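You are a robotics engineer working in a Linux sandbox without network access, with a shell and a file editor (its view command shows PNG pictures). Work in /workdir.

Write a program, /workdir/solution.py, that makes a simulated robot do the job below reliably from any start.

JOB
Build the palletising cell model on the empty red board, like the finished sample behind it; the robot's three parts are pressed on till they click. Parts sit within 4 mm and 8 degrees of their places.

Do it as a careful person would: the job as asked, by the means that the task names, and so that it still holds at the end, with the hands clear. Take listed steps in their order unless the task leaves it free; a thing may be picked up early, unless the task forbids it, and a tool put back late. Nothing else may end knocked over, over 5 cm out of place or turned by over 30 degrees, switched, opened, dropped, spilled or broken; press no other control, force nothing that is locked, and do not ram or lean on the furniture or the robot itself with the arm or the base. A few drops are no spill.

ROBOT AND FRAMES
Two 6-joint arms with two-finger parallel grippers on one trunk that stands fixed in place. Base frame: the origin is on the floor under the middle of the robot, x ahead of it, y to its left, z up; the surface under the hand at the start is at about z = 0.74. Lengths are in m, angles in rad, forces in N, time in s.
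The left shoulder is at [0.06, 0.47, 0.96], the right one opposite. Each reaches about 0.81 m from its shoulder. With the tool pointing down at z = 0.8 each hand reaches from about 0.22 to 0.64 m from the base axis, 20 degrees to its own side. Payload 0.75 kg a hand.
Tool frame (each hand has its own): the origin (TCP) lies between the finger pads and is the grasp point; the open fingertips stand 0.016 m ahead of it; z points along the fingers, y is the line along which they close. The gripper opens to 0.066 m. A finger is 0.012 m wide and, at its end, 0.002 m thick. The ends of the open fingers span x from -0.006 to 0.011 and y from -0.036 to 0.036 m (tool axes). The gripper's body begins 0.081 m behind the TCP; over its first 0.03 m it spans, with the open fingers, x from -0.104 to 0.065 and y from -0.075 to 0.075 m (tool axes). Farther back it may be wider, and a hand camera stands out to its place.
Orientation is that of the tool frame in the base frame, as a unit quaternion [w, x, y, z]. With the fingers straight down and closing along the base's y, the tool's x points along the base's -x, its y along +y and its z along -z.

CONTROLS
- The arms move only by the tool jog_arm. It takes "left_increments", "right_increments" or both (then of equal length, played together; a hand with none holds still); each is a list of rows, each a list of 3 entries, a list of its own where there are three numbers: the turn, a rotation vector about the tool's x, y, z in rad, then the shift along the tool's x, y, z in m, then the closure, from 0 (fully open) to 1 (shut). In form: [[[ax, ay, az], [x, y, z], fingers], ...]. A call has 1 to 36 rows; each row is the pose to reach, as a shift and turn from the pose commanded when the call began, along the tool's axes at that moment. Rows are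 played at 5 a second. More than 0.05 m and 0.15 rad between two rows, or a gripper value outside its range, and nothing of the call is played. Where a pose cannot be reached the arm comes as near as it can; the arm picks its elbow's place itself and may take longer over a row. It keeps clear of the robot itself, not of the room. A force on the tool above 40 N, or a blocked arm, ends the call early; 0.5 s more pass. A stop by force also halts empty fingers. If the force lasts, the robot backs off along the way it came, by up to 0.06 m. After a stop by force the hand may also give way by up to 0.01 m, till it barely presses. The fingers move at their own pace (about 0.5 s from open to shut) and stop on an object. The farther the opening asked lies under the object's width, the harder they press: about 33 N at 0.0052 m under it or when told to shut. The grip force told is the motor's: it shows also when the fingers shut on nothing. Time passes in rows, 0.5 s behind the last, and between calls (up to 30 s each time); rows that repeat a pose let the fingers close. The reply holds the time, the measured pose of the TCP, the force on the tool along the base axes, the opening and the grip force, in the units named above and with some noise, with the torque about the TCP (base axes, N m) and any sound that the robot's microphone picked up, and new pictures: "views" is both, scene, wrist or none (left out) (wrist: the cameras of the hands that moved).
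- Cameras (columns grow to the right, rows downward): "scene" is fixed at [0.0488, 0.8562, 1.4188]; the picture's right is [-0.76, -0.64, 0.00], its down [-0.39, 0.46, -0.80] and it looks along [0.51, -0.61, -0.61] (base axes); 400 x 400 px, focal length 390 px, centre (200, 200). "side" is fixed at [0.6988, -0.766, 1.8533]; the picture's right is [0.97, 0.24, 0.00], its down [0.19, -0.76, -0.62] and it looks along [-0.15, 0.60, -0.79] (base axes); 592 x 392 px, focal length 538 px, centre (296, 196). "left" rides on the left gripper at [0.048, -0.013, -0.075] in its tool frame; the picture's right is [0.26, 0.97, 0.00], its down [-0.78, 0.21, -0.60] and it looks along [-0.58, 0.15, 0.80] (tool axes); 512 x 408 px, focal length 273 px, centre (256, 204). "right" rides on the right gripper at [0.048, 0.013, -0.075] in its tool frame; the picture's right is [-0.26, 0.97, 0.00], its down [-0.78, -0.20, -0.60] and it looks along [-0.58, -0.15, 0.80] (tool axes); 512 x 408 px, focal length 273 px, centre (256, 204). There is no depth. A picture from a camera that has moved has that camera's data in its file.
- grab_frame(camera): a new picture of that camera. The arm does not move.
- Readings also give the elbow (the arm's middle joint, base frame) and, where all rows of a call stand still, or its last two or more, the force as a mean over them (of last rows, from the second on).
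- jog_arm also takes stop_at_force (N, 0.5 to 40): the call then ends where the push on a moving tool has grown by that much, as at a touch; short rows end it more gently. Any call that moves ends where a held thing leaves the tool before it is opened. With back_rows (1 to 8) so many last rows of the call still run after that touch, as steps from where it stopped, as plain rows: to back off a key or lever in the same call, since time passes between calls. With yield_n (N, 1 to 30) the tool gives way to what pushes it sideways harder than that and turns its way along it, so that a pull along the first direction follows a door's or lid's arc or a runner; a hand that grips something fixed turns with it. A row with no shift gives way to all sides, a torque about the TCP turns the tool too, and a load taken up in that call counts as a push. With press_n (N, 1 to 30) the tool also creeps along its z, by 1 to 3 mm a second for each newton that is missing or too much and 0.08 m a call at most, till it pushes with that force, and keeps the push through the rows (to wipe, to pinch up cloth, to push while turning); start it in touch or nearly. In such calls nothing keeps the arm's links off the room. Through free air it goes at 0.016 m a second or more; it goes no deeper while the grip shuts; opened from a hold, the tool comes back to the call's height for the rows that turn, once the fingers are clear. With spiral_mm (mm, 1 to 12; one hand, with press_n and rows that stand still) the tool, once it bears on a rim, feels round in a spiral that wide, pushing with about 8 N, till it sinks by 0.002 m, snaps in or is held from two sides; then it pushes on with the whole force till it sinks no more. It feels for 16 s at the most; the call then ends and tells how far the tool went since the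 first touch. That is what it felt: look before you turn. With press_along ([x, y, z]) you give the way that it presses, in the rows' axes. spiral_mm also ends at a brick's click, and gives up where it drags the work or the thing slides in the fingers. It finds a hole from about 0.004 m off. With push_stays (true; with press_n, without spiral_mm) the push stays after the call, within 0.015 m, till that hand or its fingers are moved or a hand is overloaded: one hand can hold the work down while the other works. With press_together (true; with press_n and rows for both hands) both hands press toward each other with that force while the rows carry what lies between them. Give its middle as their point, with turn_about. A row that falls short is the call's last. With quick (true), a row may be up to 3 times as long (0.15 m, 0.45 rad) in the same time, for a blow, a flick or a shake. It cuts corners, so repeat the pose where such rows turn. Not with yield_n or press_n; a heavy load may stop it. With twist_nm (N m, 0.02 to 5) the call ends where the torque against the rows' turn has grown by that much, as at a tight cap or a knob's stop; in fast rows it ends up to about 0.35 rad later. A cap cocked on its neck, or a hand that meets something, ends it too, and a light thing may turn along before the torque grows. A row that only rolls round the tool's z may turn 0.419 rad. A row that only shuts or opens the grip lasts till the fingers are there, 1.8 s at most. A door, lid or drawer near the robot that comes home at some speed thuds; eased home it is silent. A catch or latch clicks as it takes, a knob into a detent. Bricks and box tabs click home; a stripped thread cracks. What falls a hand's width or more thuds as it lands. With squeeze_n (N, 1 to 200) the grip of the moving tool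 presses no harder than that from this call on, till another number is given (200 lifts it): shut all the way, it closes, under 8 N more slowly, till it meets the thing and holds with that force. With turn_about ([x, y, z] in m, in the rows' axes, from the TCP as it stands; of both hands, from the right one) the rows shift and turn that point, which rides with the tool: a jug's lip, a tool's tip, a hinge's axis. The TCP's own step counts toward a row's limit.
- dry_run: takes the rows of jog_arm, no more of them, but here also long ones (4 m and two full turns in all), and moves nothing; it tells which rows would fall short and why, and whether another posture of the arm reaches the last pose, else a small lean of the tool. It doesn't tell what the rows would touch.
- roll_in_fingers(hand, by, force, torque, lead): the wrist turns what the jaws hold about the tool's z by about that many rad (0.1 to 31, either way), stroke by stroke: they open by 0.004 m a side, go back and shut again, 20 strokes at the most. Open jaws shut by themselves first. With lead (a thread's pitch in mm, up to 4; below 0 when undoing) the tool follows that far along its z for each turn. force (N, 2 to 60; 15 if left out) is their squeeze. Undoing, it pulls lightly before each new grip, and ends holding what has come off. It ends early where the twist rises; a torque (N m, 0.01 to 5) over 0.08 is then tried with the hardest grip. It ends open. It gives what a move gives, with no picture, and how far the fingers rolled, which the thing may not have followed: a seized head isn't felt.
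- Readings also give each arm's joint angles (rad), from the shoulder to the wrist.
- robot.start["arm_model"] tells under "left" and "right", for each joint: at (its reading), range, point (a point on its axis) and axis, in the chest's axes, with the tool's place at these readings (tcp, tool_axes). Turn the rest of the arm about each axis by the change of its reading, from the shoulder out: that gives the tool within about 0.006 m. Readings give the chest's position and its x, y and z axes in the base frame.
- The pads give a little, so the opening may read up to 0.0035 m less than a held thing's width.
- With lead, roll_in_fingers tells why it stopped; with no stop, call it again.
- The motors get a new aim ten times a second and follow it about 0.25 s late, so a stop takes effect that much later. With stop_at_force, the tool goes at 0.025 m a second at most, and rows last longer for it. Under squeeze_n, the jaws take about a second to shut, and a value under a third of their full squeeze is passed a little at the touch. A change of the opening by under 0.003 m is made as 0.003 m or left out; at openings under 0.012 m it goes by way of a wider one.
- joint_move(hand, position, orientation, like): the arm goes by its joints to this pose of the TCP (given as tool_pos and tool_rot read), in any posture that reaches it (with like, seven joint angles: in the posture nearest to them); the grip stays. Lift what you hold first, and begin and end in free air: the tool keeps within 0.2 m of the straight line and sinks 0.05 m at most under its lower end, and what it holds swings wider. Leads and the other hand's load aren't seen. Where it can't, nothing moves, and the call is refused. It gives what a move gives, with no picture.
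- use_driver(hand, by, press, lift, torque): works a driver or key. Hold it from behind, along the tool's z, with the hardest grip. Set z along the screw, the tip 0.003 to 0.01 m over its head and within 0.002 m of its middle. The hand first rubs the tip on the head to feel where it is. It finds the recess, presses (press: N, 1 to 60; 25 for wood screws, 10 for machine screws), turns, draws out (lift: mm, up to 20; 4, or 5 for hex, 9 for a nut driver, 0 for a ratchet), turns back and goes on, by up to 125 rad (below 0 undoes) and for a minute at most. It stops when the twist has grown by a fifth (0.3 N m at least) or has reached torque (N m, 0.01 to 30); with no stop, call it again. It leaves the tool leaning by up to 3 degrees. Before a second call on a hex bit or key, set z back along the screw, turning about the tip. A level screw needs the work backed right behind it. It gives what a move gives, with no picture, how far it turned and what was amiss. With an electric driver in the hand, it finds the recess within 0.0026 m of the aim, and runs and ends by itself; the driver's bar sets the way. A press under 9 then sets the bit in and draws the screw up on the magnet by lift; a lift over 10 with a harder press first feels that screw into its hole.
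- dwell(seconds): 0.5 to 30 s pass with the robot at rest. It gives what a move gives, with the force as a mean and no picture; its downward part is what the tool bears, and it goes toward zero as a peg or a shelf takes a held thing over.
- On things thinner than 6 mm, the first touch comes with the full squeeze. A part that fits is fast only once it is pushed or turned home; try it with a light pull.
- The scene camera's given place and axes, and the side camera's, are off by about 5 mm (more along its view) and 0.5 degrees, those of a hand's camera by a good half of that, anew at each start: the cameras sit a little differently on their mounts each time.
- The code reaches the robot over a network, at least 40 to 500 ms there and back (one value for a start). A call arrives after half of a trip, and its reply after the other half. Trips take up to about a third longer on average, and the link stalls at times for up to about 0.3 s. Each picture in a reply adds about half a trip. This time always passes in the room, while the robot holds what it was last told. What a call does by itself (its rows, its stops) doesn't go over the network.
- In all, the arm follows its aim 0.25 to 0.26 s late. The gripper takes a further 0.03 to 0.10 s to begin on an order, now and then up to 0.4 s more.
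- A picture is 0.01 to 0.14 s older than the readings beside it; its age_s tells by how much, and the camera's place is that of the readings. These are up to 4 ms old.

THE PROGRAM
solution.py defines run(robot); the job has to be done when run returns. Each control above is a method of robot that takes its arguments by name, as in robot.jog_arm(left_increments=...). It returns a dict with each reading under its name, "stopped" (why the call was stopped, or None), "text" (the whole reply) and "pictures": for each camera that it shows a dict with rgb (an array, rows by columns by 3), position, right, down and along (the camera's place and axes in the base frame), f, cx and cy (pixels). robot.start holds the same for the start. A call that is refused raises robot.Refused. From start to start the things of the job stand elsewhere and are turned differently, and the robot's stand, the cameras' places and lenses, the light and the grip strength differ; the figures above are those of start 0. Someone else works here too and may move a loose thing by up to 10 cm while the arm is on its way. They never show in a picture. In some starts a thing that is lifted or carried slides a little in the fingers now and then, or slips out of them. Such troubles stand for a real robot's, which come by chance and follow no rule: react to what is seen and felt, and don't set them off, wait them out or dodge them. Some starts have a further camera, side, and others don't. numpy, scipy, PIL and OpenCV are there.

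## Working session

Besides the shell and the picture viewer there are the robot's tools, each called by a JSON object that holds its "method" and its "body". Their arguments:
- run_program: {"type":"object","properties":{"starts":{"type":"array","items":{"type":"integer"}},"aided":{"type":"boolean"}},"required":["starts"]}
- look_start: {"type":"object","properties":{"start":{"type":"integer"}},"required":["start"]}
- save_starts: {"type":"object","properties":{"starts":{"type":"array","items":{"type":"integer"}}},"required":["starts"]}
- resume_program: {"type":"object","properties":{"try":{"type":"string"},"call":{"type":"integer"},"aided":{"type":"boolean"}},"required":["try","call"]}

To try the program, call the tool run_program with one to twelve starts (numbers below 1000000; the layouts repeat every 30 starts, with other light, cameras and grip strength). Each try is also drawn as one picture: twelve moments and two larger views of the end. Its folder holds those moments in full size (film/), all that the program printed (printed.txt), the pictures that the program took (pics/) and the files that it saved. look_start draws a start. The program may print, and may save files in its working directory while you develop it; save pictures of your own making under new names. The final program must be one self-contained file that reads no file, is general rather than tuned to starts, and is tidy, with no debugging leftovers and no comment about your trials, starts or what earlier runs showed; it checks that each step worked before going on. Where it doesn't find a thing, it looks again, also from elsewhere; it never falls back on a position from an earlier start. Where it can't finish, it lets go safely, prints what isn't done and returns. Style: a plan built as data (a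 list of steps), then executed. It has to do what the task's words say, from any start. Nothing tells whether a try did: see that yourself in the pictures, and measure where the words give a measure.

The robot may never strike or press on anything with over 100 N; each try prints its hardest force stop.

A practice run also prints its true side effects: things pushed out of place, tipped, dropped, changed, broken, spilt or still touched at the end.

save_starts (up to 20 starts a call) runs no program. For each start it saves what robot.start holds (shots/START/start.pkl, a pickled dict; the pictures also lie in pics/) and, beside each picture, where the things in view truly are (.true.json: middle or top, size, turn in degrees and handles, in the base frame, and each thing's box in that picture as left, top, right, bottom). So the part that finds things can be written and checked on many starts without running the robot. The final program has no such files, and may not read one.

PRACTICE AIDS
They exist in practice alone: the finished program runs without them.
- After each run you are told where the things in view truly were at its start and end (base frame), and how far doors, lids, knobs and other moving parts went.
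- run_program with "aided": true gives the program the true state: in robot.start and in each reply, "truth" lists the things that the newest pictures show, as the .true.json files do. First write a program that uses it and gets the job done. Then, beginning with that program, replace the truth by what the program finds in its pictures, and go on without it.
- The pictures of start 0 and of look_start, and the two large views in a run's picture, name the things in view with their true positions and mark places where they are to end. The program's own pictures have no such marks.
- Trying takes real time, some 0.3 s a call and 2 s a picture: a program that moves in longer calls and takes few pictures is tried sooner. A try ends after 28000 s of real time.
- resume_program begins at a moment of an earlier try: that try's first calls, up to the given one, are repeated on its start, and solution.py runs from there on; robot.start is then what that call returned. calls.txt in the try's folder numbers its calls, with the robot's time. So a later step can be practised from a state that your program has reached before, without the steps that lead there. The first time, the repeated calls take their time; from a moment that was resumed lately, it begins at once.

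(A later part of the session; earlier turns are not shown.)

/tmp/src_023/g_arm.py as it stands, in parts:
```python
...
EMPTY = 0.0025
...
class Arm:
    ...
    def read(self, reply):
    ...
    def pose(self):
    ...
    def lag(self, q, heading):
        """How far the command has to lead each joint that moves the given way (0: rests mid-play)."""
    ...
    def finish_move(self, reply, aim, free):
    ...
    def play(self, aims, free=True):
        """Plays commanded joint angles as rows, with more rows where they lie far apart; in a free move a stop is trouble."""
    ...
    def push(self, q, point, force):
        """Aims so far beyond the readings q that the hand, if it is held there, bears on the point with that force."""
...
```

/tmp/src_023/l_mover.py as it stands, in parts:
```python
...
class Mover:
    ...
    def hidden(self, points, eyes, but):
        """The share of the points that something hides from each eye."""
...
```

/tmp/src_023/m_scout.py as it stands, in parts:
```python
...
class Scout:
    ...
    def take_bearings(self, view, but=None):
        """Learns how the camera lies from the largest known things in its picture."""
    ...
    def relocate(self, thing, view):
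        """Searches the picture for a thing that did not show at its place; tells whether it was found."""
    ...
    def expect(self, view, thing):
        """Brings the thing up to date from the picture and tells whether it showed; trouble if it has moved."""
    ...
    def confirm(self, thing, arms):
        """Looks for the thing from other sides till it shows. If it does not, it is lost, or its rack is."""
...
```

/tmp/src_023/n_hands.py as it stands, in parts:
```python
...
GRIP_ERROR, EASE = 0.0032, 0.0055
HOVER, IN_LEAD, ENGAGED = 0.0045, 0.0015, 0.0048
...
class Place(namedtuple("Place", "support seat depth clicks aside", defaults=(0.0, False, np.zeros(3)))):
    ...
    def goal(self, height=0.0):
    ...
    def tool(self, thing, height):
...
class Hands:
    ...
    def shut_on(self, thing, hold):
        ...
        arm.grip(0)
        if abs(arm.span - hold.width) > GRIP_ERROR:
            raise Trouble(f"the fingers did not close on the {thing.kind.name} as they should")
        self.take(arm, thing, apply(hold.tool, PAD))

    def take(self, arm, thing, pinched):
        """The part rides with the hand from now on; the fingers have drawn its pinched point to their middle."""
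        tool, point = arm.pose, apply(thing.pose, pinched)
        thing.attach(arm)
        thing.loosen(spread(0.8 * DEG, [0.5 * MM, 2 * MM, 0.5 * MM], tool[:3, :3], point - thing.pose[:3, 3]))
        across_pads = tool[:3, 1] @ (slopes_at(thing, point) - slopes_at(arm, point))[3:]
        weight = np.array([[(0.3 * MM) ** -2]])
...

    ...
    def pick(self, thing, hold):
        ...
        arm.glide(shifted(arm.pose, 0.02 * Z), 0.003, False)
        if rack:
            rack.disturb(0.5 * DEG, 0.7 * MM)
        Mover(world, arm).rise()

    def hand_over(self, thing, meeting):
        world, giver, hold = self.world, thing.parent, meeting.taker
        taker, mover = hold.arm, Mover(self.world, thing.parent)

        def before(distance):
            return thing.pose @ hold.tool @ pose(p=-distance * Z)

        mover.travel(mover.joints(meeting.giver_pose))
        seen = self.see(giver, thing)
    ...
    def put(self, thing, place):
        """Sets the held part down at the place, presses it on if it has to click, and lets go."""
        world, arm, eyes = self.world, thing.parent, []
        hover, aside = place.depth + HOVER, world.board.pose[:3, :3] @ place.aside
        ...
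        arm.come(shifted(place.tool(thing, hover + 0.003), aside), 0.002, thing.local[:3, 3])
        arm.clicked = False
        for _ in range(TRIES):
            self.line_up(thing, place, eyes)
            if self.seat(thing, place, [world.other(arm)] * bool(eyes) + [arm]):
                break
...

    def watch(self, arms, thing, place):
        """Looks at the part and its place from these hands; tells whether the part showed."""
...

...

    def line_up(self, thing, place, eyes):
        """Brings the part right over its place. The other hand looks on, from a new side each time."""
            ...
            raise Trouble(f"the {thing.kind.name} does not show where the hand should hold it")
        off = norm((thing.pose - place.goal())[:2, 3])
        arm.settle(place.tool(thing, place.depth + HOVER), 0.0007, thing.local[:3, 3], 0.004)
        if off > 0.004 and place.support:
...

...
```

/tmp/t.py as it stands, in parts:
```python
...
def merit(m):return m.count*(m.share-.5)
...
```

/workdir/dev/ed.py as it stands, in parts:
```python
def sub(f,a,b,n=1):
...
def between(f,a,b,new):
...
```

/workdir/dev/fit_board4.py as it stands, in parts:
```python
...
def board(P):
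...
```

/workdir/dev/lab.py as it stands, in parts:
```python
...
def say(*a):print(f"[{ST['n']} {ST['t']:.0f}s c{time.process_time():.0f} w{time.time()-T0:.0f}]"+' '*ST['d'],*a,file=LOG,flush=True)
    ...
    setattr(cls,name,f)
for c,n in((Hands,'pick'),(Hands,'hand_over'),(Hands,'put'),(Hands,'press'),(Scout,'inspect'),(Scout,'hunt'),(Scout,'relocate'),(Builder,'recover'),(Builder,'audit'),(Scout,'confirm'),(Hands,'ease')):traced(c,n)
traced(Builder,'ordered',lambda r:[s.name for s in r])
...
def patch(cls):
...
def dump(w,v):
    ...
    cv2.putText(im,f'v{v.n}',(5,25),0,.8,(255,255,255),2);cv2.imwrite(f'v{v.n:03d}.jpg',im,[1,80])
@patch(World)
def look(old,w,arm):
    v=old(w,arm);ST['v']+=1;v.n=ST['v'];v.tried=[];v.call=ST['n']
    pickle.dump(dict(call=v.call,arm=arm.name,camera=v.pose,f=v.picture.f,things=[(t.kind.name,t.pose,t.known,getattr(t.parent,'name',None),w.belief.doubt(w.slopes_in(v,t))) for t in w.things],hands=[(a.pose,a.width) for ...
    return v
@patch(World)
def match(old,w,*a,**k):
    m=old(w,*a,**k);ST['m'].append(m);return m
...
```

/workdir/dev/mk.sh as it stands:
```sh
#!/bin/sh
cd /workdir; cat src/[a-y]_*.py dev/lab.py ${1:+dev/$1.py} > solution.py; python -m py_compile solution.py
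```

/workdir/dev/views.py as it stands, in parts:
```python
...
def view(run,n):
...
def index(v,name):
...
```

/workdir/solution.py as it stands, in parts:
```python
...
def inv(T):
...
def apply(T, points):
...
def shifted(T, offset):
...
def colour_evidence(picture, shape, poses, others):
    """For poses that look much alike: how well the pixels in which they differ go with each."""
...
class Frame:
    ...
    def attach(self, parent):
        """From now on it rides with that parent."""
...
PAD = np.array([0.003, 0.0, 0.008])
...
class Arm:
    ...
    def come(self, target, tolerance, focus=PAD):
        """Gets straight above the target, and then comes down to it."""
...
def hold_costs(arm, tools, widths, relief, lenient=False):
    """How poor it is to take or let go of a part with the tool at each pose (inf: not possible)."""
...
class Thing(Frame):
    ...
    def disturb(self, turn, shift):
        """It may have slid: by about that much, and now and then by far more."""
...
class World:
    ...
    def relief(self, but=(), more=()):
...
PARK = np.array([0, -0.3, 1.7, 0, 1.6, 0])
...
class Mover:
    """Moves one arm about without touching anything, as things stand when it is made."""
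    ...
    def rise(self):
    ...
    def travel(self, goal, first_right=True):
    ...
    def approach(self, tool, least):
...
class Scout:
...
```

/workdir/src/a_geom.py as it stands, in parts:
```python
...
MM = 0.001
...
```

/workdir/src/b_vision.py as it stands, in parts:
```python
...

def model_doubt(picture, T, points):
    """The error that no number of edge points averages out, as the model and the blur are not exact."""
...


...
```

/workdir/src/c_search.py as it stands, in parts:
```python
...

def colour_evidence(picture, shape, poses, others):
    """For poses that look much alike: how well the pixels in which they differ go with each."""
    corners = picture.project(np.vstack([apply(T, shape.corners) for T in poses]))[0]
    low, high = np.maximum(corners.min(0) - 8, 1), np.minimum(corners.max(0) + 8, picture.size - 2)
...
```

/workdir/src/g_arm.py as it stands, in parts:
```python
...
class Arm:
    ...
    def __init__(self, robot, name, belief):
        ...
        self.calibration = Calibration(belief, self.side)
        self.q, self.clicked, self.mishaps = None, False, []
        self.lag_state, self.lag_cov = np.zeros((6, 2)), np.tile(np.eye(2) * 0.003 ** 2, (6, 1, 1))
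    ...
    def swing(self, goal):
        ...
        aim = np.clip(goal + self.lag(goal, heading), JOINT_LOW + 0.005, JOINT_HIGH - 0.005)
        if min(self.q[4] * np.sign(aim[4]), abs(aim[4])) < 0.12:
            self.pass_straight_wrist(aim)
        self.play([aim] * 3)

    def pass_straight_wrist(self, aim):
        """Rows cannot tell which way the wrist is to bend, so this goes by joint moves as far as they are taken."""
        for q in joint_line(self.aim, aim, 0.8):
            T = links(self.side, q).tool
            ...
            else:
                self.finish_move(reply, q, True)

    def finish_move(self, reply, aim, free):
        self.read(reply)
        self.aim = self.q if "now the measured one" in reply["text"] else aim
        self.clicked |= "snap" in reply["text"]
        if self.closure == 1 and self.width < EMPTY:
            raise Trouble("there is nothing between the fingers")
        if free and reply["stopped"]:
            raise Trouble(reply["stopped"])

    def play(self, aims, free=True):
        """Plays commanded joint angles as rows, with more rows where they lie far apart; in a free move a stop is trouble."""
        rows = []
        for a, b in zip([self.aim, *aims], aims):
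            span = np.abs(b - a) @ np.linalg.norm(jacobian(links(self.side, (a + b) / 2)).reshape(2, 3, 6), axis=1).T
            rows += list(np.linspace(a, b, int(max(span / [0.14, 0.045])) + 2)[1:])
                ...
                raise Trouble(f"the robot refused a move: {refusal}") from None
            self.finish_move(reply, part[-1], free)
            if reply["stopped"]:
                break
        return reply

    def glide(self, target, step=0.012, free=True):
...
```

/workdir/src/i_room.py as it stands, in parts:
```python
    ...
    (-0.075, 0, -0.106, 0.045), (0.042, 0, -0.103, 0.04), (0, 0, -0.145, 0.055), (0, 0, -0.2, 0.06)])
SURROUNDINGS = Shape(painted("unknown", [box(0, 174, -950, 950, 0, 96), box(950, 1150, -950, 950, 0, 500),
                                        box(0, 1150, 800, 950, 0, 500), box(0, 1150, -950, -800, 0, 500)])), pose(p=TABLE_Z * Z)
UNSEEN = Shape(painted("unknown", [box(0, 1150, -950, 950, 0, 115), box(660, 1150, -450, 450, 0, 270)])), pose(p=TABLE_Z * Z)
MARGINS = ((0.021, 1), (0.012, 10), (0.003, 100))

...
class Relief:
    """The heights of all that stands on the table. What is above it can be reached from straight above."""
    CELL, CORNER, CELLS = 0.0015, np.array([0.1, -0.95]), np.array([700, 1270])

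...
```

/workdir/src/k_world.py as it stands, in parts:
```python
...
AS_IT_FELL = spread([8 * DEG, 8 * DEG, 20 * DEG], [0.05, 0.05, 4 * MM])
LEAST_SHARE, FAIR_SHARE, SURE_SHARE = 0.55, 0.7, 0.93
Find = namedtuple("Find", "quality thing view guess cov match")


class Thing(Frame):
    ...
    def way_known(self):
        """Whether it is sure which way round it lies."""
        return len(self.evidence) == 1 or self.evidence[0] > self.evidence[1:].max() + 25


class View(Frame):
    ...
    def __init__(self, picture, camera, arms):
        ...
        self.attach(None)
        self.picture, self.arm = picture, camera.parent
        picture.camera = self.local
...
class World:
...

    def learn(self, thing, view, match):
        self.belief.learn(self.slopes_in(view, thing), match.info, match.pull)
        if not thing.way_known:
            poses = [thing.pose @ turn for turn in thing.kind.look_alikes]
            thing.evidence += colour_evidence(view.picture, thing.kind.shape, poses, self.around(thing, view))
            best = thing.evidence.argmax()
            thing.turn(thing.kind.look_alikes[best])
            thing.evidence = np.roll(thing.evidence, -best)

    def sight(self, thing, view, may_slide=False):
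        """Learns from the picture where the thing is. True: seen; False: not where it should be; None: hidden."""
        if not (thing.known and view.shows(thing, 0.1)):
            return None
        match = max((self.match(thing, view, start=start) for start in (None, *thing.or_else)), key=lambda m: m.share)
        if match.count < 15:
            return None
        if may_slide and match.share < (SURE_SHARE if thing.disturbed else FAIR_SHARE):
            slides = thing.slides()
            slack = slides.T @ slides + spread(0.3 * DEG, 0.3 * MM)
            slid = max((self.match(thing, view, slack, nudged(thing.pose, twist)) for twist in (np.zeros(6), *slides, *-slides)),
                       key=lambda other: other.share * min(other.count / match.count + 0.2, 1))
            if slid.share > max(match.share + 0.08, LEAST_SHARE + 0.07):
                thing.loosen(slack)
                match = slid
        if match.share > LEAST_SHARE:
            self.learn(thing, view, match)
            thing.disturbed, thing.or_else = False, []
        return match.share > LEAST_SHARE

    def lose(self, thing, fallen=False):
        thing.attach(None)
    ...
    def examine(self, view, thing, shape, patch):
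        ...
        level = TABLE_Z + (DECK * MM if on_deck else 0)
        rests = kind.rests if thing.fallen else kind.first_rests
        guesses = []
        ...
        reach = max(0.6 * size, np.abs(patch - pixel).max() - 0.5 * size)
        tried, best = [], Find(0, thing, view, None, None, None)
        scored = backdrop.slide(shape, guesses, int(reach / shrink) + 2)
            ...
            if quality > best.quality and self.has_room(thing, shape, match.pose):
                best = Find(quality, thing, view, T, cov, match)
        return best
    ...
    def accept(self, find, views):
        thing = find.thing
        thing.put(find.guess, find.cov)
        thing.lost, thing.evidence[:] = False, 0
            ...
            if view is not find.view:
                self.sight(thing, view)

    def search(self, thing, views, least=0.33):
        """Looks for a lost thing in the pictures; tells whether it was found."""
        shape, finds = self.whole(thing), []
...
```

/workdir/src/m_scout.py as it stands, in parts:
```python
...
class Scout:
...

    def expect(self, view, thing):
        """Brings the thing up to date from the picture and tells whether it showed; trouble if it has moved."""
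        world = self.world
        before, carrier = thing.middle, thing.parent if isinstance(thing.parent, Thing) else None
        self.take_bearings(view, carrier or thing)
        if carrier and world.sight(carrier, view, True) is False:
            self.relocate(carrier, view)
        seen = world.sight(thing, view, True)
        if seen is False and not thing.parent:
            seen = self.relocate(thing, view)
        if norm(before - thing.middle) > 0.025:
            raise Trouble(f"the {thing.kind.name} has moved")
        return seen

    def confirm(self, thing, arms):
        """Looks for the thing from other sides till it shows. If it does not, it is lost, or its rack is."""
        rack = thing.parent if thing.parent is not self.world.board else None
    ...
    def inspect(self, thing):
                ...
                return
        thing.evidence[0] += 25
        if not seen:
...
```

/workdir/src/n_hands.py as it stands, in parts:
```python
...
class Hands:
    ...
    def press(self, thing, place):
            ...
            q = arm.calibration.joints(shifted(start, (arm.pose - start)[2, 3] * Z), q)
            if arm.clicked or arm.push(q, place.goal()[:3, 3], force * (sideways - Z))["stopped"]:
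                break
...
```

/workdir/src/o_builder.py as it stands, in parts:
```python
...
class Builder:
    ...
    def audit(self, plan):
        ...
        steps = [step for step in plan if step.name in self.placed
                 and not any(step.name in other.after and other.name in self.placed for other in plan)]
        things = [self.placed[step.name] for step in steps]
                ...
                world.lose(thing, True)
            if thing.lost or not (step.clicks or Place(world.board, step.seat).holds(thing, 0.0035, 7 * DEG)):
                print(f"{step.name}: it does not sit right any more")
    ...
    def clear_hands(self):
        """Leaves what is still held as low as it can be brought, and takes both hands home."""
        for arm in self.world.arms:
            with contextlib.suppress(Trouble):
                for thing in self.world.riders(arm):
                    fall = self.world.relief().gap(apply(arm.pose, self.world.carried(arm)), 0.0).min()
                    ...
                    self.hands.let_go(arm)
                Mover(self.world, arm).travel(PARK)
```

```bash
cd /workdir; export OMP_NUM_THREADS=1 OPENBLAS_NUM_THREADS=1; python - <<'E'
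exec(open('/workdir/dev/ed.py').read())
# --- arm
sub('src/g_arm.py','self.q, self.clicked, self.mishaps = None, False, []','self.q, self.clicked, self.adrift, self.mishaps = None, False, False, []')
sub('src/g_arm.py','''        if min(self.q[4] * np.sign(aim[4]), abs(aim[4])) < 0.12:
            self.pass_straight_wrist(aim)
        self.play([aim] * 3)

    def pass_straight_wrist(self, aim):
        """Rows cannot tell which way the wrist is to bend, so this goes by joint moves as far as they are taken."""
''','''        if self.adrift or min(self.q[4] * np.sign(aim[4]), abs(aim[4])) < 0.12:
            self.move_joints(aim)
        self.play([aim] * 3)

    def move_joints(self, aim):
        """Unlike rows, joint moves tell which way the wrist is to bend, and do not build on the last command."""
''')
sub('src/g_arm.py','''                self.finish_move(reply, q, True)
''','''                self.adrift = False
                self.finish_move(reply, q, True)
''')
between('src/g_arm.py','    def finish_move(','    def play(','''    def finish_move(self, reply, aim, free):
        """Takes in the reply to a move; tells whether the move ran to its end. If a free one did not, that is trouble."""
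        self.read(reply)
        reset, short = "now the measured one" in reply["text"], "out of reach" in reply["text"]
        self.aim = self.q if reset else self.q + self.lag(self.q, 0) if short else aim
        self.adrift |= reset or short
        self.clicked |= "snap" in reply["text"]
        if self.closure == 1 and self.width < EMPTY:
            raise Trouble("there is nothing between the fingers")
        if free and (reply["stopped"] or short):
            raise Trouble(reply["stopped"] or "the arm did not get there")
        return not (reply["stopped"] or short)

''')
sub('src/g_arm.py','''with more rows where they lie far apart; in a free move a stop is trouble."""''','''with more rows where they lie far apart; tells whether all were played."""''')
sub('src/g_arm.py','''            self.finish_move(reply, part[-1], free)
            if reply["stopped"]:
                break
        return reply
''','''            if not self.finish_move(reply, part[-1], free):
                return False
        return True
''')
sub('src/n_hands.py','''if arm.clicked or arm.push(q, place.goal()[:3, 3], force * (sideways - Z))["stopped"]:''','''if arm.clicked or not arm.push(q, place.goal()[:3, 3], force * (sideways - Z)):''')
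# --- room
between('src/i_room.py','SURROUNDINGS =','MARGINS =','''PLATFORM = [box(0, 174, -950, 950, 0, 96), box(0, 50, -200, 200, 0, 500)]
TABLE_ENDS = [box(950, 1150, -950, 950, 0, 500), box(0, 1150, 800, 950, 0, 500), box(0, 1150, -950, -800, 0, 500)]
SURROUNDINGS = Shape(painted("unknown", PLATFORM + TABLE_ENDS)), pose(p=TABLE_Z * Z)
UNSEEN = Shape(painted("unknown", [box(0, 1150, -950, 950, 0, 115), box(660, 1150, -450, 450, 0, 270)])), pose(p=TABLE_Z * Z)
''')
sub('src/i_room.py','np.array([0.1, -0.95]), np.array([700, 1270])','np.array([0.04, -0.95]), np.array([700, 1270])')
# --- vision
s=open('src/c_search.py').read();open('src/c_search.py','w').write(s[:s.index('\n\ndef colour_evidence')]);open('dev/colour.py','w').write(s[s.index('def colour_evidence'):])
sub('src/b_vision.py','''def model_doubt(''','''def merit(match):
    """By how many the edge points that bear a match out outnumber those that do not."""
    return match.count * (2 * match.share - 1)


def model_doubt(''')
sub('src/k_world.py','"Find", "quality thing view guess cov match"','"Find", "quality thing view cov match"')
sub('src/k_world.py','Find(0, thing, view, None, None, None)','Find(0, thing, view, None, None)')
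sub('src/k_world.py','Find(quality, thing, view, T, cov, match)','Find(quality, thing, view, cov, match)')
sub('src/k_world.py','thing.put(find.guess, find.cov)','thing.put(find.match.prior, find.cov)')
sub('src/k_world.py','''                self.sight(thing, view)

''','''                self.sight(thing, view)
        thing.turn_right_way()

''')
sub('src/k_world.py','''self.evidence[1:].max() + 25
''','''self.evidence[1:].max() + SURE_WAY

    def turn_right_way(self):
        """Takes it to lie the way round that the pictures bear out best."""
        best = self.evidence.argmax()
        self.turn(self.kind.look_alikes[best])
        self.evidence = np.roll(self.evidence, -best)
''')
sub('src/k_world.py','0.55, 0.7, 0.93\n','0.55, 0.7, 0.93\nFEW_EDGES, SURE_WAY = 60, 40\n')
between('src/k_world.py','    def learn(self, thing','    def lose(','''    def learn(self, thing, view, match):
        thing.move_to(match.prior)
        self.belief.learn(self.slopes_in(view, thing), match.info, match.pull)
        if len(thing.evidence) > 1:
            around, slack = self.around(thing, view), spread(0.3 * DEG, 0.3 * MM)
            thing.evidence += [merit(fit(view.picture, thing.kind.shape, thing.pose @ turn, slack, around, 3))
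                               for turn in thing.kind.look_alikes]

    def sight(self, thing, view, may_slide=False):
        """Learns from the picture where the thing is. True: seen; False: not where it should be; None: hidden."""
        if not (thing.known and view.shows(thing, 0.1)):
            return None
        match = max((self.match(thing, view, T) for T in (thing.pose, *thing.or_else)), key=lambda m: m.share)
        end_on = thing.parent is view.arm and match.count < FEW_EDGES
        if match.count < 15 or end_on and match.share <= LEAST_SHARE:
            return None
        if may_slide and not end_on and match.share < (SURE_SHARE if thing.disturbed else FAIR_SHARE):
            poses, slack = thing.slid(match.share < LEAST_SHARE)
            slid = max((self.match(thing, view, T, slack) for T in poses), key=merit)
            if slid.share > max(match.share + 0.05, LEAST_SHARE + 0.07) and merit(slid) > merit(match) + 12 + 0.1 * match.count:
                thing.loosen(slack)
                match = slid
        if match.share > LEAST_SHARE:
            self.learn(thing, view, match)
            thing.disturbed, thing.or_else = thing.disturbed and end_on, []
        return match.share > LEAST_SHARE

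''')
sub('src/k_world.py','rests = kind.rests if thing.fallen else kind.first_rests','rests = kind.rests[not (kind.steady or on_deck):] if thing.fallen else kind.first_rests')
# --- scout
between('src/m_scout.py','    def expect(','    def confirm(','''    def expect(self, view, thing):
        """Brings the thing up to date from the picture and tells whether it showed; trouble if it lies quite otherwise."""
        world = self.world
        middle, before, carrier = thing.middle, thing.pose, thing.parent if isinstance(thing.parent, Thing) else None
        self.take_bearings(view, carrier or thing)
        if carrier and world.sight(carrier, view, True) is False:
            self.relocate(carrier, view)
        seen = world.sight(thing, view, True)
        if seen is False and not thing.parent:
            seen = self.relocate(thing, view)
        thing.turn_right_way()
        if norm(middle - thing.middle) > 0.025 or norm(twist_between(before, thing.pose)[:3]) > 35 * DEG:
            raise Trouble(f"the {thing.kind.name} does not lie as it seemed to")
        return seen

''')
sub('src/m_scout.py','thing.evidence[0] += 25','thing.evidence[0] += SURE_WAY')
E
grep -n "relocate" src/*.py; cat src/m_scout.py | sed -n 68,82p
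```

```text
src/m_scout.py:84:    def relocate(self, thing, view):
src/m_scout.py:97:            self.relocate(carrier, view)
src/m_scout.py:100:            seen = self.relocate(thing, view)
src/m_scout.py:122:                self.relocate(thing, view)
                if arm:
                    views.append(world.look(arm))
                    self.take_bearings(views[-1])
                    for thing in things:
                        if thing.lost:
                            world.search(thing, views[-1:])

    def take_bearings(self, view, but=None):
        """Learns how the camera lies from the largest known things in its picture."""
        world = self.world
        marks = [thing for thing in world.things if thing.known and not thing.parent and thing is not but
                 and thing.kind.name != "sample" and view.shows(thing, 0.1 if thing is world.board else 0.6)
                 and norm(thing.middle - view.pose[:3, 3]) < 0.22 + 3 * thing.kind.shape.radius]
        for thing in sorted(marks, key=lambda thing: -thing.kind.shape.radius)[:2]:
            world.sight(thing, view, thing.disturbed)
```

```bash
cd /workdir; export OMP_NUM_THREADS=1 OPENBLAS_NUM_THREADS=1; python - <<'E'
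exec(open('/workdir/dev/ed.py').read())
sub('src/n_hands.py','''        if abs(arm.span - hold.width) > GRIP_ERROR:
            raise Trouble(f"the fingers did not close on the {thing.kind.name} as they should")
        self.take(arm, thing, apply(hold.tool, PAD))
''','''        if not hold.width * (0.5 if hold.askew else 1) - GRIP_ERROR < arm.span < hold.width + GRIP_ERROR:
            raise Trouble(f"the fingers did not close on the {thing.kind.name} as they should")
        self.take(arm, thing, apply(hold.tool, PAD))
        if hold.askew:
            pad = apply(arm.pose, PAD)
            thing.loosen(spread([1 * DEG, 1 * DEG, 3 * DEG], [2 * MM, 2 * MM, 0.3 * MM], pivot=pad - thing.pose[:3, 3]))
            thing.or_else = [turned_about(thing.pose, pad, share * hold.askew * Z) for share in (0.33, 0.67, 1)]
            self.world.sight(thing, self.world.look(arm), True)
            thing.or_else = []
''')
sub('src/n_hands.py','''        thing.attach(arm)
''','''        thing.attach(arm)
        thing.fallen = True
''')
sub('src/n_hands.py','''        if rack:
            rack.disturb(0.5 * DEG, 0.7 * MM)
        Mover(world, arm).rise()
''','''        if rack:
            rack.disturb(0.5 * DEG, 0.7 * MM)
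        Mover(world, arm).rise()
        self.check_grip(thing)

    def check_grip(self, thing, view=None):
        """Makes sure how the part lies in the fingers; if the hand's own camera finds it amiss, the other one looks."""
        world, scout = self.world, self.scout
        if scout.expect(view or world.look(thing.parent), thing) is False and not any(
                scout.expect(view, thing) for view in scout.views_of(thing, [world.other(thing.parent)], 2)):
            raise Trouble(f"the {thing.kind.name} does not show where the hand should hold it")
''')
between('src/n_hands.py','        world, arm, eyes = self.world, thing.parent, []','        arm.clicked = False','''        world, arm, eyes, grip = self.world, thing.parent, [], thing.local
        hover, aside = place.depth + HOVER, world.board.pose[:3, :3] @ place.aside
        Mover(world, arm).approach(shifted(place.tool(thing, hover), aside), 0.025)
        view = world.look(arm)
        if place.support:
            self.scout.expect(view, world.board)
        self.check_grip(thing, view)
        self.check_hold(thing, place, grip)
        arm.come(shifted(place.tool(thing, hover + 0.003), aside), 0.002, thing.local[:3, 3])
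''')
sub('src/n_hands.py','''            self.line_up(thing, place, eyes)
''','''            self.line_up(thing, place, eyes, grip)
''')
sub('src/n_hands.py','''    def watch(self,''','''    def check_hold(self, thing, place, grip):
        """Trouble if the part has slid so far from that grip that the hand has no room at the place any more."""
        thing.turn_right_way()
        slid = twist_between(inv(grip), inv(thing.local))
        if norm(slid[:3]) > 20 * DEG or norm(slid[3:]) > 0.006 and hold_costs(
                thing.parent, place.tool(thing, 0.002)[None], np.array([thing.parent.span]), self.world.relief(), True)[0] == np.inf:
            raise Trouble(f"the {thing.kind.name} does not lie in the fingers as it seemed to")

    def watch(self,''')
sub('src/n_hands.py','def line_up(self, thing, place, eyes):','def line_up(self, thing, place, eyes, grip):')
sub('src/n_hands.py','''        off = norm((thing.pose - place.goal())[:2, 3])
''','''        self.check_hold(thing, place, grip)
        off = norm((thing.pose - place.goal())[:2, 3])
''')
sub('src/o_builder.py','''                 and not any(step.name in other.after and other.name in self.placed for other in plan)]''','''                 and not any(step.name in other.after and other.name in self.placed and other.seat[2, 3] > step.seat[2, 3]
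                             for other in plan)]''')
sub('src/o_builder.py','''            if thing.lost or not (step.clicks''','''            thing.turn_right_way()
            if thing.lost or not (step.clicks''')
sub('src/o_builder.py','''        for arm in self.world.arms:
            with contextlib.suppress(Trouble):
''','''        for arm in self.world.arms * 3:
            with contextlib.suppress(Trouble):
''')
sub('src/o_builder.py','''                Mover(self.world, arm).travel(PARK)
''','''                if np.abs(arm.q - PARK).max() > 0.1:
                    Mover(self.world, arm).travel(PARK)
''')
sub('dev/lab.py','''def match(old,w,*a,**k):''','''def match(old,w,*a,**k):''')
sub('dev/lab.py','pickle.dump(dict(call=v.call,','pickle.dump(dict(png=cv2.imencode(".png",v.picture.rgb)[1],call=v.call,')
sub('dev/lab.py','''@patch(World)
def examine''','''exec(COLOUR)
@patch(World)
def learn(old,w,t,v,m):
    old(w,t,v,m)
    if len(t.evidence)>1:
        P=[t.pose@u for u in t.kind.look_alikes];a=w.around(t,v);c=colour_evidence(v.picture,t.kind.shape,P,a)
        e=np.array([merit(fit(v.picture,t.kind.shape,T,spread(0.3*DEG,0.3*MM),a,3)) for T in P]);say(f'way v{v.n}',t.kind.name,'edge',(e-e[0])[1:],'col',(c-c[0])[1:])
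@patch(World)
def examine''')
s=open('dev/lab.py').read().replace('exec(COLOUR)',open('dev/colour.py').read());open('dev/lab.py','w').write(s)
sub('dev/lab.py',"(Hands,'ease'))","(Hands,'ease'),(Arm,'move_joints'))")
E
sh dev/mk.sh; python -m pyflakes solution.py 2>/dev/null | head; grep -n "fallen" src/*.py | cut -c1-150
```

```text
src/k_world.py:17:        self.kind, self.lost, self.fallen, self.disturbed = kind, parent is None, False, False
src/k_world.py:198:    def lose(self, thing, fallen=False):
src/k_world.py:200:        thing.lost, thing.fallen = True, thing.fallen or fallen
src/k_world.py:231:        rests = kind.rests[not (kind.steady or on_deck):] if thing.fallen else kind.first_rests
src/k_world.py:252:            cov = AS_IT_FELL if thing.fallen else ON_THE_LEVEL if T[2, 2] > 0.999 else AS_IT_LIES
src/n_hands.py:69:        thing.fallen = True
src/o_builder.py:183:                thing.fallen = True
```

```bash
cd /workdir; export OMP_NUM_THREADS=1 OPENBLAS_NUM_THREADS=1; python - <<'E'
exec(open('/workdir/dev/ed.py').read())
sub('src/k_world.py','self.picture, self.arm = picture, camera.parent','self.picture, self.arm, self.shown = picture, camera.parent, []')
sub('src/k_world.py','''        thing.move_to(match.prior)
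''','''        thing.move_to(match.prior)
        view.shown.append(thing)
''')
sub('src/k_world.py','''            return None
        match = max((self.match(thing, view, T) for T in (thing.pose''','''            return None
        if thing in view.shown:
            return True
        match = max((self.match(thing, view, T) for T in (thing.pose''')
E
cat dev/only.py
```

```text
PLAN=[s for s in PLAN if s.name in ('fence 1','base','magazine wheel 1')]
```

```bash
cd /workdir; echo "PLAN=[s for s in PLAN if s.name in ('cabinet','base')]" > dev/only.py; sh dev/mk.sh only
```

```text
(no output)
```

{"method": "run_program", "body": {"starts": [61,96]}}

```text
start 61: the program ran to its end; ended at 257 s after 107 calls; force stops 0; side effects: none; picture: runs/025_start61/film.png
truly, at the start (base frame, m): model board middle [0.469, 0.01, 0.755], turned -89.0 degrees; magazine post middle [0.583, 0.397, 0.798], turned -93.0 degrees; model fence middle [0.61, -0.227, 0.789], turned -23.0 degrees; magazine post middle [0.58, 0.349, 0.798], turned -93.0 degrees; model fence middle [0.59, -0.273, 0.789], turned -23.0 degrees; magazine post middle [0.578, 0.302, 0.798], turned -93.0 degrees; model fence middle [0.571, -0.319, 0.789], turned -23.0 degrees; model beacon middle [0.575, 0.254, 0.798], turned -93.0 degrees; model pallet middle [0.415, -0.288, 0.748], turned -100.0 degrees; model cabinet middle [0.438, 0.286, 0.783], turned 165.0 degrees; model wheel middle [0.487, 0.358, 0.752], turned 147.0 degrees; model wheel middle [0.337, 0.304, 0.752], turned -97.0 degrees; model wheel middle [0.712, 0.37, 0.752], turned 139.0 degrees; model wheel middle [0.302, 0.08, 0.752], turned 15.0 degrees; model wheel middle [0.368, 0.442, 0.752], turned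 100.0 degrees; robot base middle [0.287, -0.253, 0.763], turned 136.0 degrees
truly, at the end (base frame, m): model board middle [0.469, 0.01, 0.755], turned -89.0 degrees; magazine post middle [0.583, 0.397, 0.798], turned -93.0 degrees; model fence middle [0.61, -0.227, 0.789], turned -23.0 degrees; magazine post middle [0.58, 0.349, 0.798], turned -93.0 degrees; model fence middle [0.59, -0.273, 0.789], turned -23.0 degrees; magazine post middle [0.578, 0.302, 0.798], turned -93.0 degrees; model fence middle [0.571, -0.319, 0.789], turned -23.0 degrees; model beacon middle [0.575, 0.254, 0.798], turned -93.0 degrees; model pallet middle [0.415, -0.288, 0.748], turned -100.0 degrees; model cabinet middle [0.539, 0.139, 0.799], turned -89.0 degrees; model wheel middle [0.487, 0.358, 0.752], turned 147.0 degrees; model wheel middle [0.337, 0.304, 0.752], turned -97.0 degrees; model wheel middle [0.712, 0.37, 0.752], turned 139.0 degrees; model wheel middle [0.302, 0.08, 0.752], turned 15.0 degrees; model wheel middle [0.368, 0.442, 0.752], turned 100.0 degrees; robot base middle [0.434, 0.021, 0.78], turned -89.0 degrees
The model is built.

start 96: the program ran to its end; ended at 390 s after 148 calls; force stops 0; side effects: none; picture: runs/025_start96/film.png
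truly, at the start (base frame, m): model board middle [0.491, -0.022, 0.755], turned -93.0 degrees; magazine post middle [0.607, 0.333, 0.798], turned -123.0 degrees; model fence middle [0.613, -0.25, 0.789], turned 11.0 degrees; magazine post middle [0.581, 0.293, 0.798], turned -123.0 degrees; model fence middle [0.622, -0.299, 0.789], turned 11.0 degrees; magazine post middle [0.555, 0.253, 0.798], turned -123.0 degrees; model fence middle [0.632, -0.348, 0.789], turned 11.0 degrees; model beacon middle [0.529, 0.212, 0.798], turned -123.0 degrees; model pallet middle [0.437, -0.248, 0.748], turned -98.0 degrees; model cabinet middle [0.663, -0.096, 0.783], turned 164.0 degrees; model wheel middle [0.636, 0.403, 0.752], turned 88.0 degrees; model wheel middle [0.419, 0.382, 0.752], turned -86.0 degrees; model wheel middle [0.559, 0.409, 0.752], turned -120.0 degrees; model wheel middle [0.356, 0.238, 0.752], turned -120.0 degrees; model wheel middle [0.697, 0.324, 0.752], turned -153.0 degrees; robot base middle [0.436, -0.355, 0.763], turned 135.0 degrees
truly, at the end (base frame, m): model board middle [0.491, -0.022, 0.755], turned -93.0 degrees; magazine post middle [0.607, 0.333, 0.798], turned -123.0 degrees; model fence middle [0.613, -0.25, 0.789], turned 11.0 degrees; magazine post middle [0.581, 0.293, 0.798], turned -123.0 degrees; model fence middle [0.622, -0.299, 0.789], turned 11.0 degrees; magazine post middle [0.555, 0.253, 0.798], turned -123.0 degrees; model fence middle [0.632, -0.348, 0.789], turned 11.0 degrees; model beacon middle [0.529, 0.212, 0.798], turned -123.0 degrees; model pallet middle [0.437, -0.248, 0.748], turned -98.0 degrees; model cabinet middle [0.569, 0.102, 0.799], turned -93.0 degrees; model wheel middle [0.636, 0.403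, 0.752], turned 88.0 degrees; model wheel middle [0.419, 0.382, 0.752], turned -86.0 degrees; model wheel middle [0.559, 0.409, 0.752], turned -120.0 degrees; model wheel middle [0.356, 0.238, 0.752], turned -120.0 degrees; model wheel middle [0.697, 0.324, 0.752], turned -153.0 degrees; robot base middle [0.456, -0.009, 0.78], turned -93.0 degrees
The model is built.
```

```bash
cd /workdir; ls runs | tail -20; cat dev/mk.sh dev/lg.sh
```

```text
023_start64
023_start67
023_start68
023_start69
023_start70
023_start72
023_start73
023_start75
023_start77
023_start78
024_start79
024_start80
024_start81
024_start83
024_start85
024_start86
024_start87
024_start88
025_start61
025_start96
#!/bin/sh
cd /workdir; cat src/[a-y]_*.py dev/lab.py ${1:+dev/$1.py} > solution.py; python -m py_compile solution.py
#!/bin/sh
# lg.sh run [pattern] : condensed log
grep -v "'stops so far[^']*'\]" /workdir/runs/$1/log.txt | cut -c1-${W:-175} | grep -E "${2:-next_pick \(|lower|misfit|push|TEXT|REFUSED|! |False|Error|END|hand_over|hunt|inspect|relocate}"
```

```bash
cd /workdir; for r in runs/025_start61 runs/025_start96; do echo == $r; W=170 sh dev/lg.sh $r "way |move_joints|False|REFUSED|! |END|holds|lower" | head -50; done
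```

```text
== runs/025_start61
== runs/025_start96grep: /workdir/runs/runs/025_start61/log.txt: No such file or directory
grep: /workdir/runs/runs/025_start96/log.txt: No such file or directory
```

```bash
cd /workdir; for r in 025_start61 025_start96; do echo == $r; W=170 sh dev/lg.sh $r "way |move_joints|False|REFUSED|! |END|holds|lower" | head -50; done; wc -l src/*.py dev/lab.py
```

```text
== 025_start61
[24 51s c15 w50] way v5 cabinet edge [-53.4] col [-99.9]
[24 51s c15 w51] way v1 cabinet edge [-58.3] col [-165.7]
[24 51s c15 w51] way v3 cabinet edge [2.6] col [6.7]
[24 51s c15 w51] way v6 cabinet edge [-45.6] col [-94.9]
[24 51s c17 w52] way v8 base edge [-1.3 -3.8 17.3] col [ 10.6 -15.6  -5.2]
[24 51s c17 w52] way v1 base edge [14.2  4.1 20. ] col [ -8.5 -10.3   3.3]
[24 51s c17 w53] way v5 base edge [ -0.  -11.3   8.4] col [  0.  -14.3  30.9]
[24 51s c17 w53] way v7 base edge [-3.3 -9.4  6.1] col [ 5.   2.9 23.3]
[26 71s c18 w64]  way v9 base edge [-50.3 -55.5 -48.6] col [-195.7 -207.7 -188.7]
[30 77s c19 w69]  way v10 base edge [-70.2 -70.8 -71.4] col [-362.  -382.1 -313.3]
[35 86s c19 w78]  way v11 base edge [-82.  -81.5 -58.5] col [-448.4 -470.6 -307.7]
[39 97s c21 w91]  way v12 base edge [-81.8 -81.4 -59.9] col [-411.5 -393.1 -266.1]
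[45 108s c22 w102]  way v13 base edge [-68.  -79.4 -62.3] col [-393.1 -381.3 -284.2]
[48 118s c23 w114]  way v14 base edge [-11.1 -12.2  -8.1] col [13.  22.8 52.7]
[52 127s c24 w125]  lower base sunk 7.8/10 doubt 0.46 from [-0.2  0.5 14.7] to [1.1 0.6 2.2] turn [-0.  -0.1  0.1] tilt 20
[69 165s c25 w153]  way v15 cabinet edge [-0.] col [0.]
[73 172s c26 w157]  way v16 cabinet edge [-0.] col [0.]
[78 180s c26 w165]  way v17 cabinet edge [0.] col [0.]
[80 187s c28 w173]  way v18 cabinet edge [-0.] col [0.]
[83 193s c28 w179]  way v19 cabinet edge [0.] col [0.]
[86 203s c29 w190]  way v20 cabinet edge [-128.9] col [86.9]
[91 213s c29 w201]  lower cabinet sunk 8.1/10 doubt 0.57 from [ 0.1  0.2 13.8] to [ 0.8 -0.3  1.9] turn [ 0.1 -0.   0.1] tilt 10
[94 216s c30 w205]  way v21 cabinet edge [-129.6] col [165.6]
[95 216s c30 w207]  way v22 cabinet edge [-5.6] col [1.1]
[95 216s c31 w207]  holds cabinet True [ 0.  -0.   0.2 -0.3  0.1  0.1]
[103 238s c32 w222]  way v23 base edge [-26.7 -16.5 -27.7] col [-13.1 -24.8 -15.7]
[105 244s c33 w228]  way v24 cabinet edge [10.1] col [53.1]
[105 244s c33 w228]  holds cabinet True [ 0.  -0.1  0.  -0.1  0.2  0.2]
[107 257s c33 w236] END 206 MB
== 025_start96
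[26 60s c21 w63] way v6 cabinet edge [-85.7] col [-92.9]
[26 60s c22 w63] way v5 cabinet edge [-30.7] col [-64.]
[26 60s c22 w63] way v7 cabinet edge [-35.9] col [-102.1]
[26 60s c22 w64] way v7 base edge [-22.9 -15.6 -19.9] col [-34.  -36.1 -32.4]
[26 60s c22 w64] way v1 base edge [-18.8  -6.4 -15. ] col [  0.2 -10.1   7.9]
[26 60s c23 w64] way v2 base edge [-0.8 -0.  -6.3] col [-2.  -2.2  1.3]
[26 60s c23 w64] way v8 base edge [-0.2 -7.4 -5.3] col [ 0.   7.8 -3. ]
[28 85s c24 w80]  way v9 base edge [-33.8 -41.8 -47. ] col [-184.4 -189.2 -164.9]
[30 90s c25 w85]  way v10 base edge [-48.  -50.  -51.6] col [-209.3 -218.1 -189.6]
[34 97s c26 w90]  way v11 base edge [-62.3 -64.5 -59.1] col [-324.  -353.2 -230.9]
[40 109s c26 w101]  way v12 base edge [-58.8 -70.6 -34.4] col [-325.  -374.3  -83. ]
[44 121s c28 w116]  way v13 base edge [-55.9 -60.2 -38.6] col [-194.  -118.9  -80.3]
[46 126s c29 w122]  way v14 base edge [-52.8 -55.1 -34.6] col [-176.7 -202.1  -75. ]
[48 135s c31 w133]  way v15 base edge [ -6.8 -22.   -5.3] col [-28.    3.6  13.8]
[52 146s c31 w147]  lower base sunk 7.0/10 doubt 0.20 from [-0.   0.  14.7] to [0.  0.7 3. ] turn [-0.1 -0.2 -0.5] tilt 11
[66 180s c34 w178]  way v16 cabinet edge [23.5] col [-22.6]
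[70 189s c34 w184]  way v17 cabinet edge [-39.9] col [-42.4]
[76 200s c35 w193]  way v18 cabinet edge [-12.3] col [-25.8]
[79 207s c35 w201]  way v19 cabinet edge [-7.7] col [-27.4]
[83 224s c37 w218]  way v20 cabinet edge [-10.6] col [-17.2]
[86 229s c37 w224]  way v21 cabinet edge [-12.5] col [-17.8]
[92 242s c37 w236]  lower cabinet sunk -1.9/0 doubt 2.51 from [0.9 0.9 4.1] to [0.  0.4 1.9] turn [ 0.   0.  -0.1] tilt 50
[102 271s c38 w257]  way v22 cabinet edge [0.] col [0.]
[106 278s c38 w262]  way v23 cabinet edge [0.] col [0.]
[114 294s c39 w276]  way v24 cabinet edge [5.5] col [-17.9]
[119 305s c40 w287]  way v25 cabinet edge [-0.] col [0.]
[122 312s c41 w294]  way v26 cabinet edge [-0.] col [0.]
[125 323s c42 w306]  way v27 cabinet edge [8.6] col [19.7]
[132 340s c42 w324]  lower cabinet sunk 2.2/10 doubt 0.64 from [ 0.1  0.  14.1] to [ 0.4 -0.2  7.8] turn [-0.  -0.1 -0. ] tilt 21
[135 343s c45 w330]  way v28 cabinet edge [9.5] col [19.6]
[136 343s c45 w333]  way v29 cabinet edge [0.] col [0.]
[136 343s c45 w333]  holds cabinet True [ 0.   0.1 -0.  -0.2  0.1  0. ]
[144 369s c47 w349]  way v30 base edge [-22.2 -22.6 -15.2] col [-21.2 -23.5 -34.1]
[146 377s c48 w356]  way v31 cabinet edge [-0.] col [0.]
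[146 377s c48 w356]  holds cabinet True [ 0.  -0.1  0.3 -0.1  0.   0.1]
[148 390s c48 w363] END 209 MB
   243 src/a_geom.py
   181 src/b_vision.py
   113 src/c_search.py
    90 src/d_models.py
   119 src/e_kinematics.py
   166 src/f_belief.py
   177 src/g_arm.py
   140 src/h_kinds.py
   142 src/i_room.py
   201 src/j_routes.py
   292 src/k_world.py
   139 src/l_mover.py
   134 src/m_scout.py
   278 src/n_hands.py
   196 src/o_builder.py
    11 src/p_run.py
   132 dev/lab.py
  2754 total
```

```bash
cd /workdir; sh dev/mk.sh; wc -l solution.py; df -h /workdir | tail -1; free -m
```

```text
2754 solution.py
/dev/vda        252G  4.3G   77G   6% /
               total        used        free      shared  buff/cache   available
Mem:            3984         369        3313          13         544        3615
Swap:              0           0           0
```

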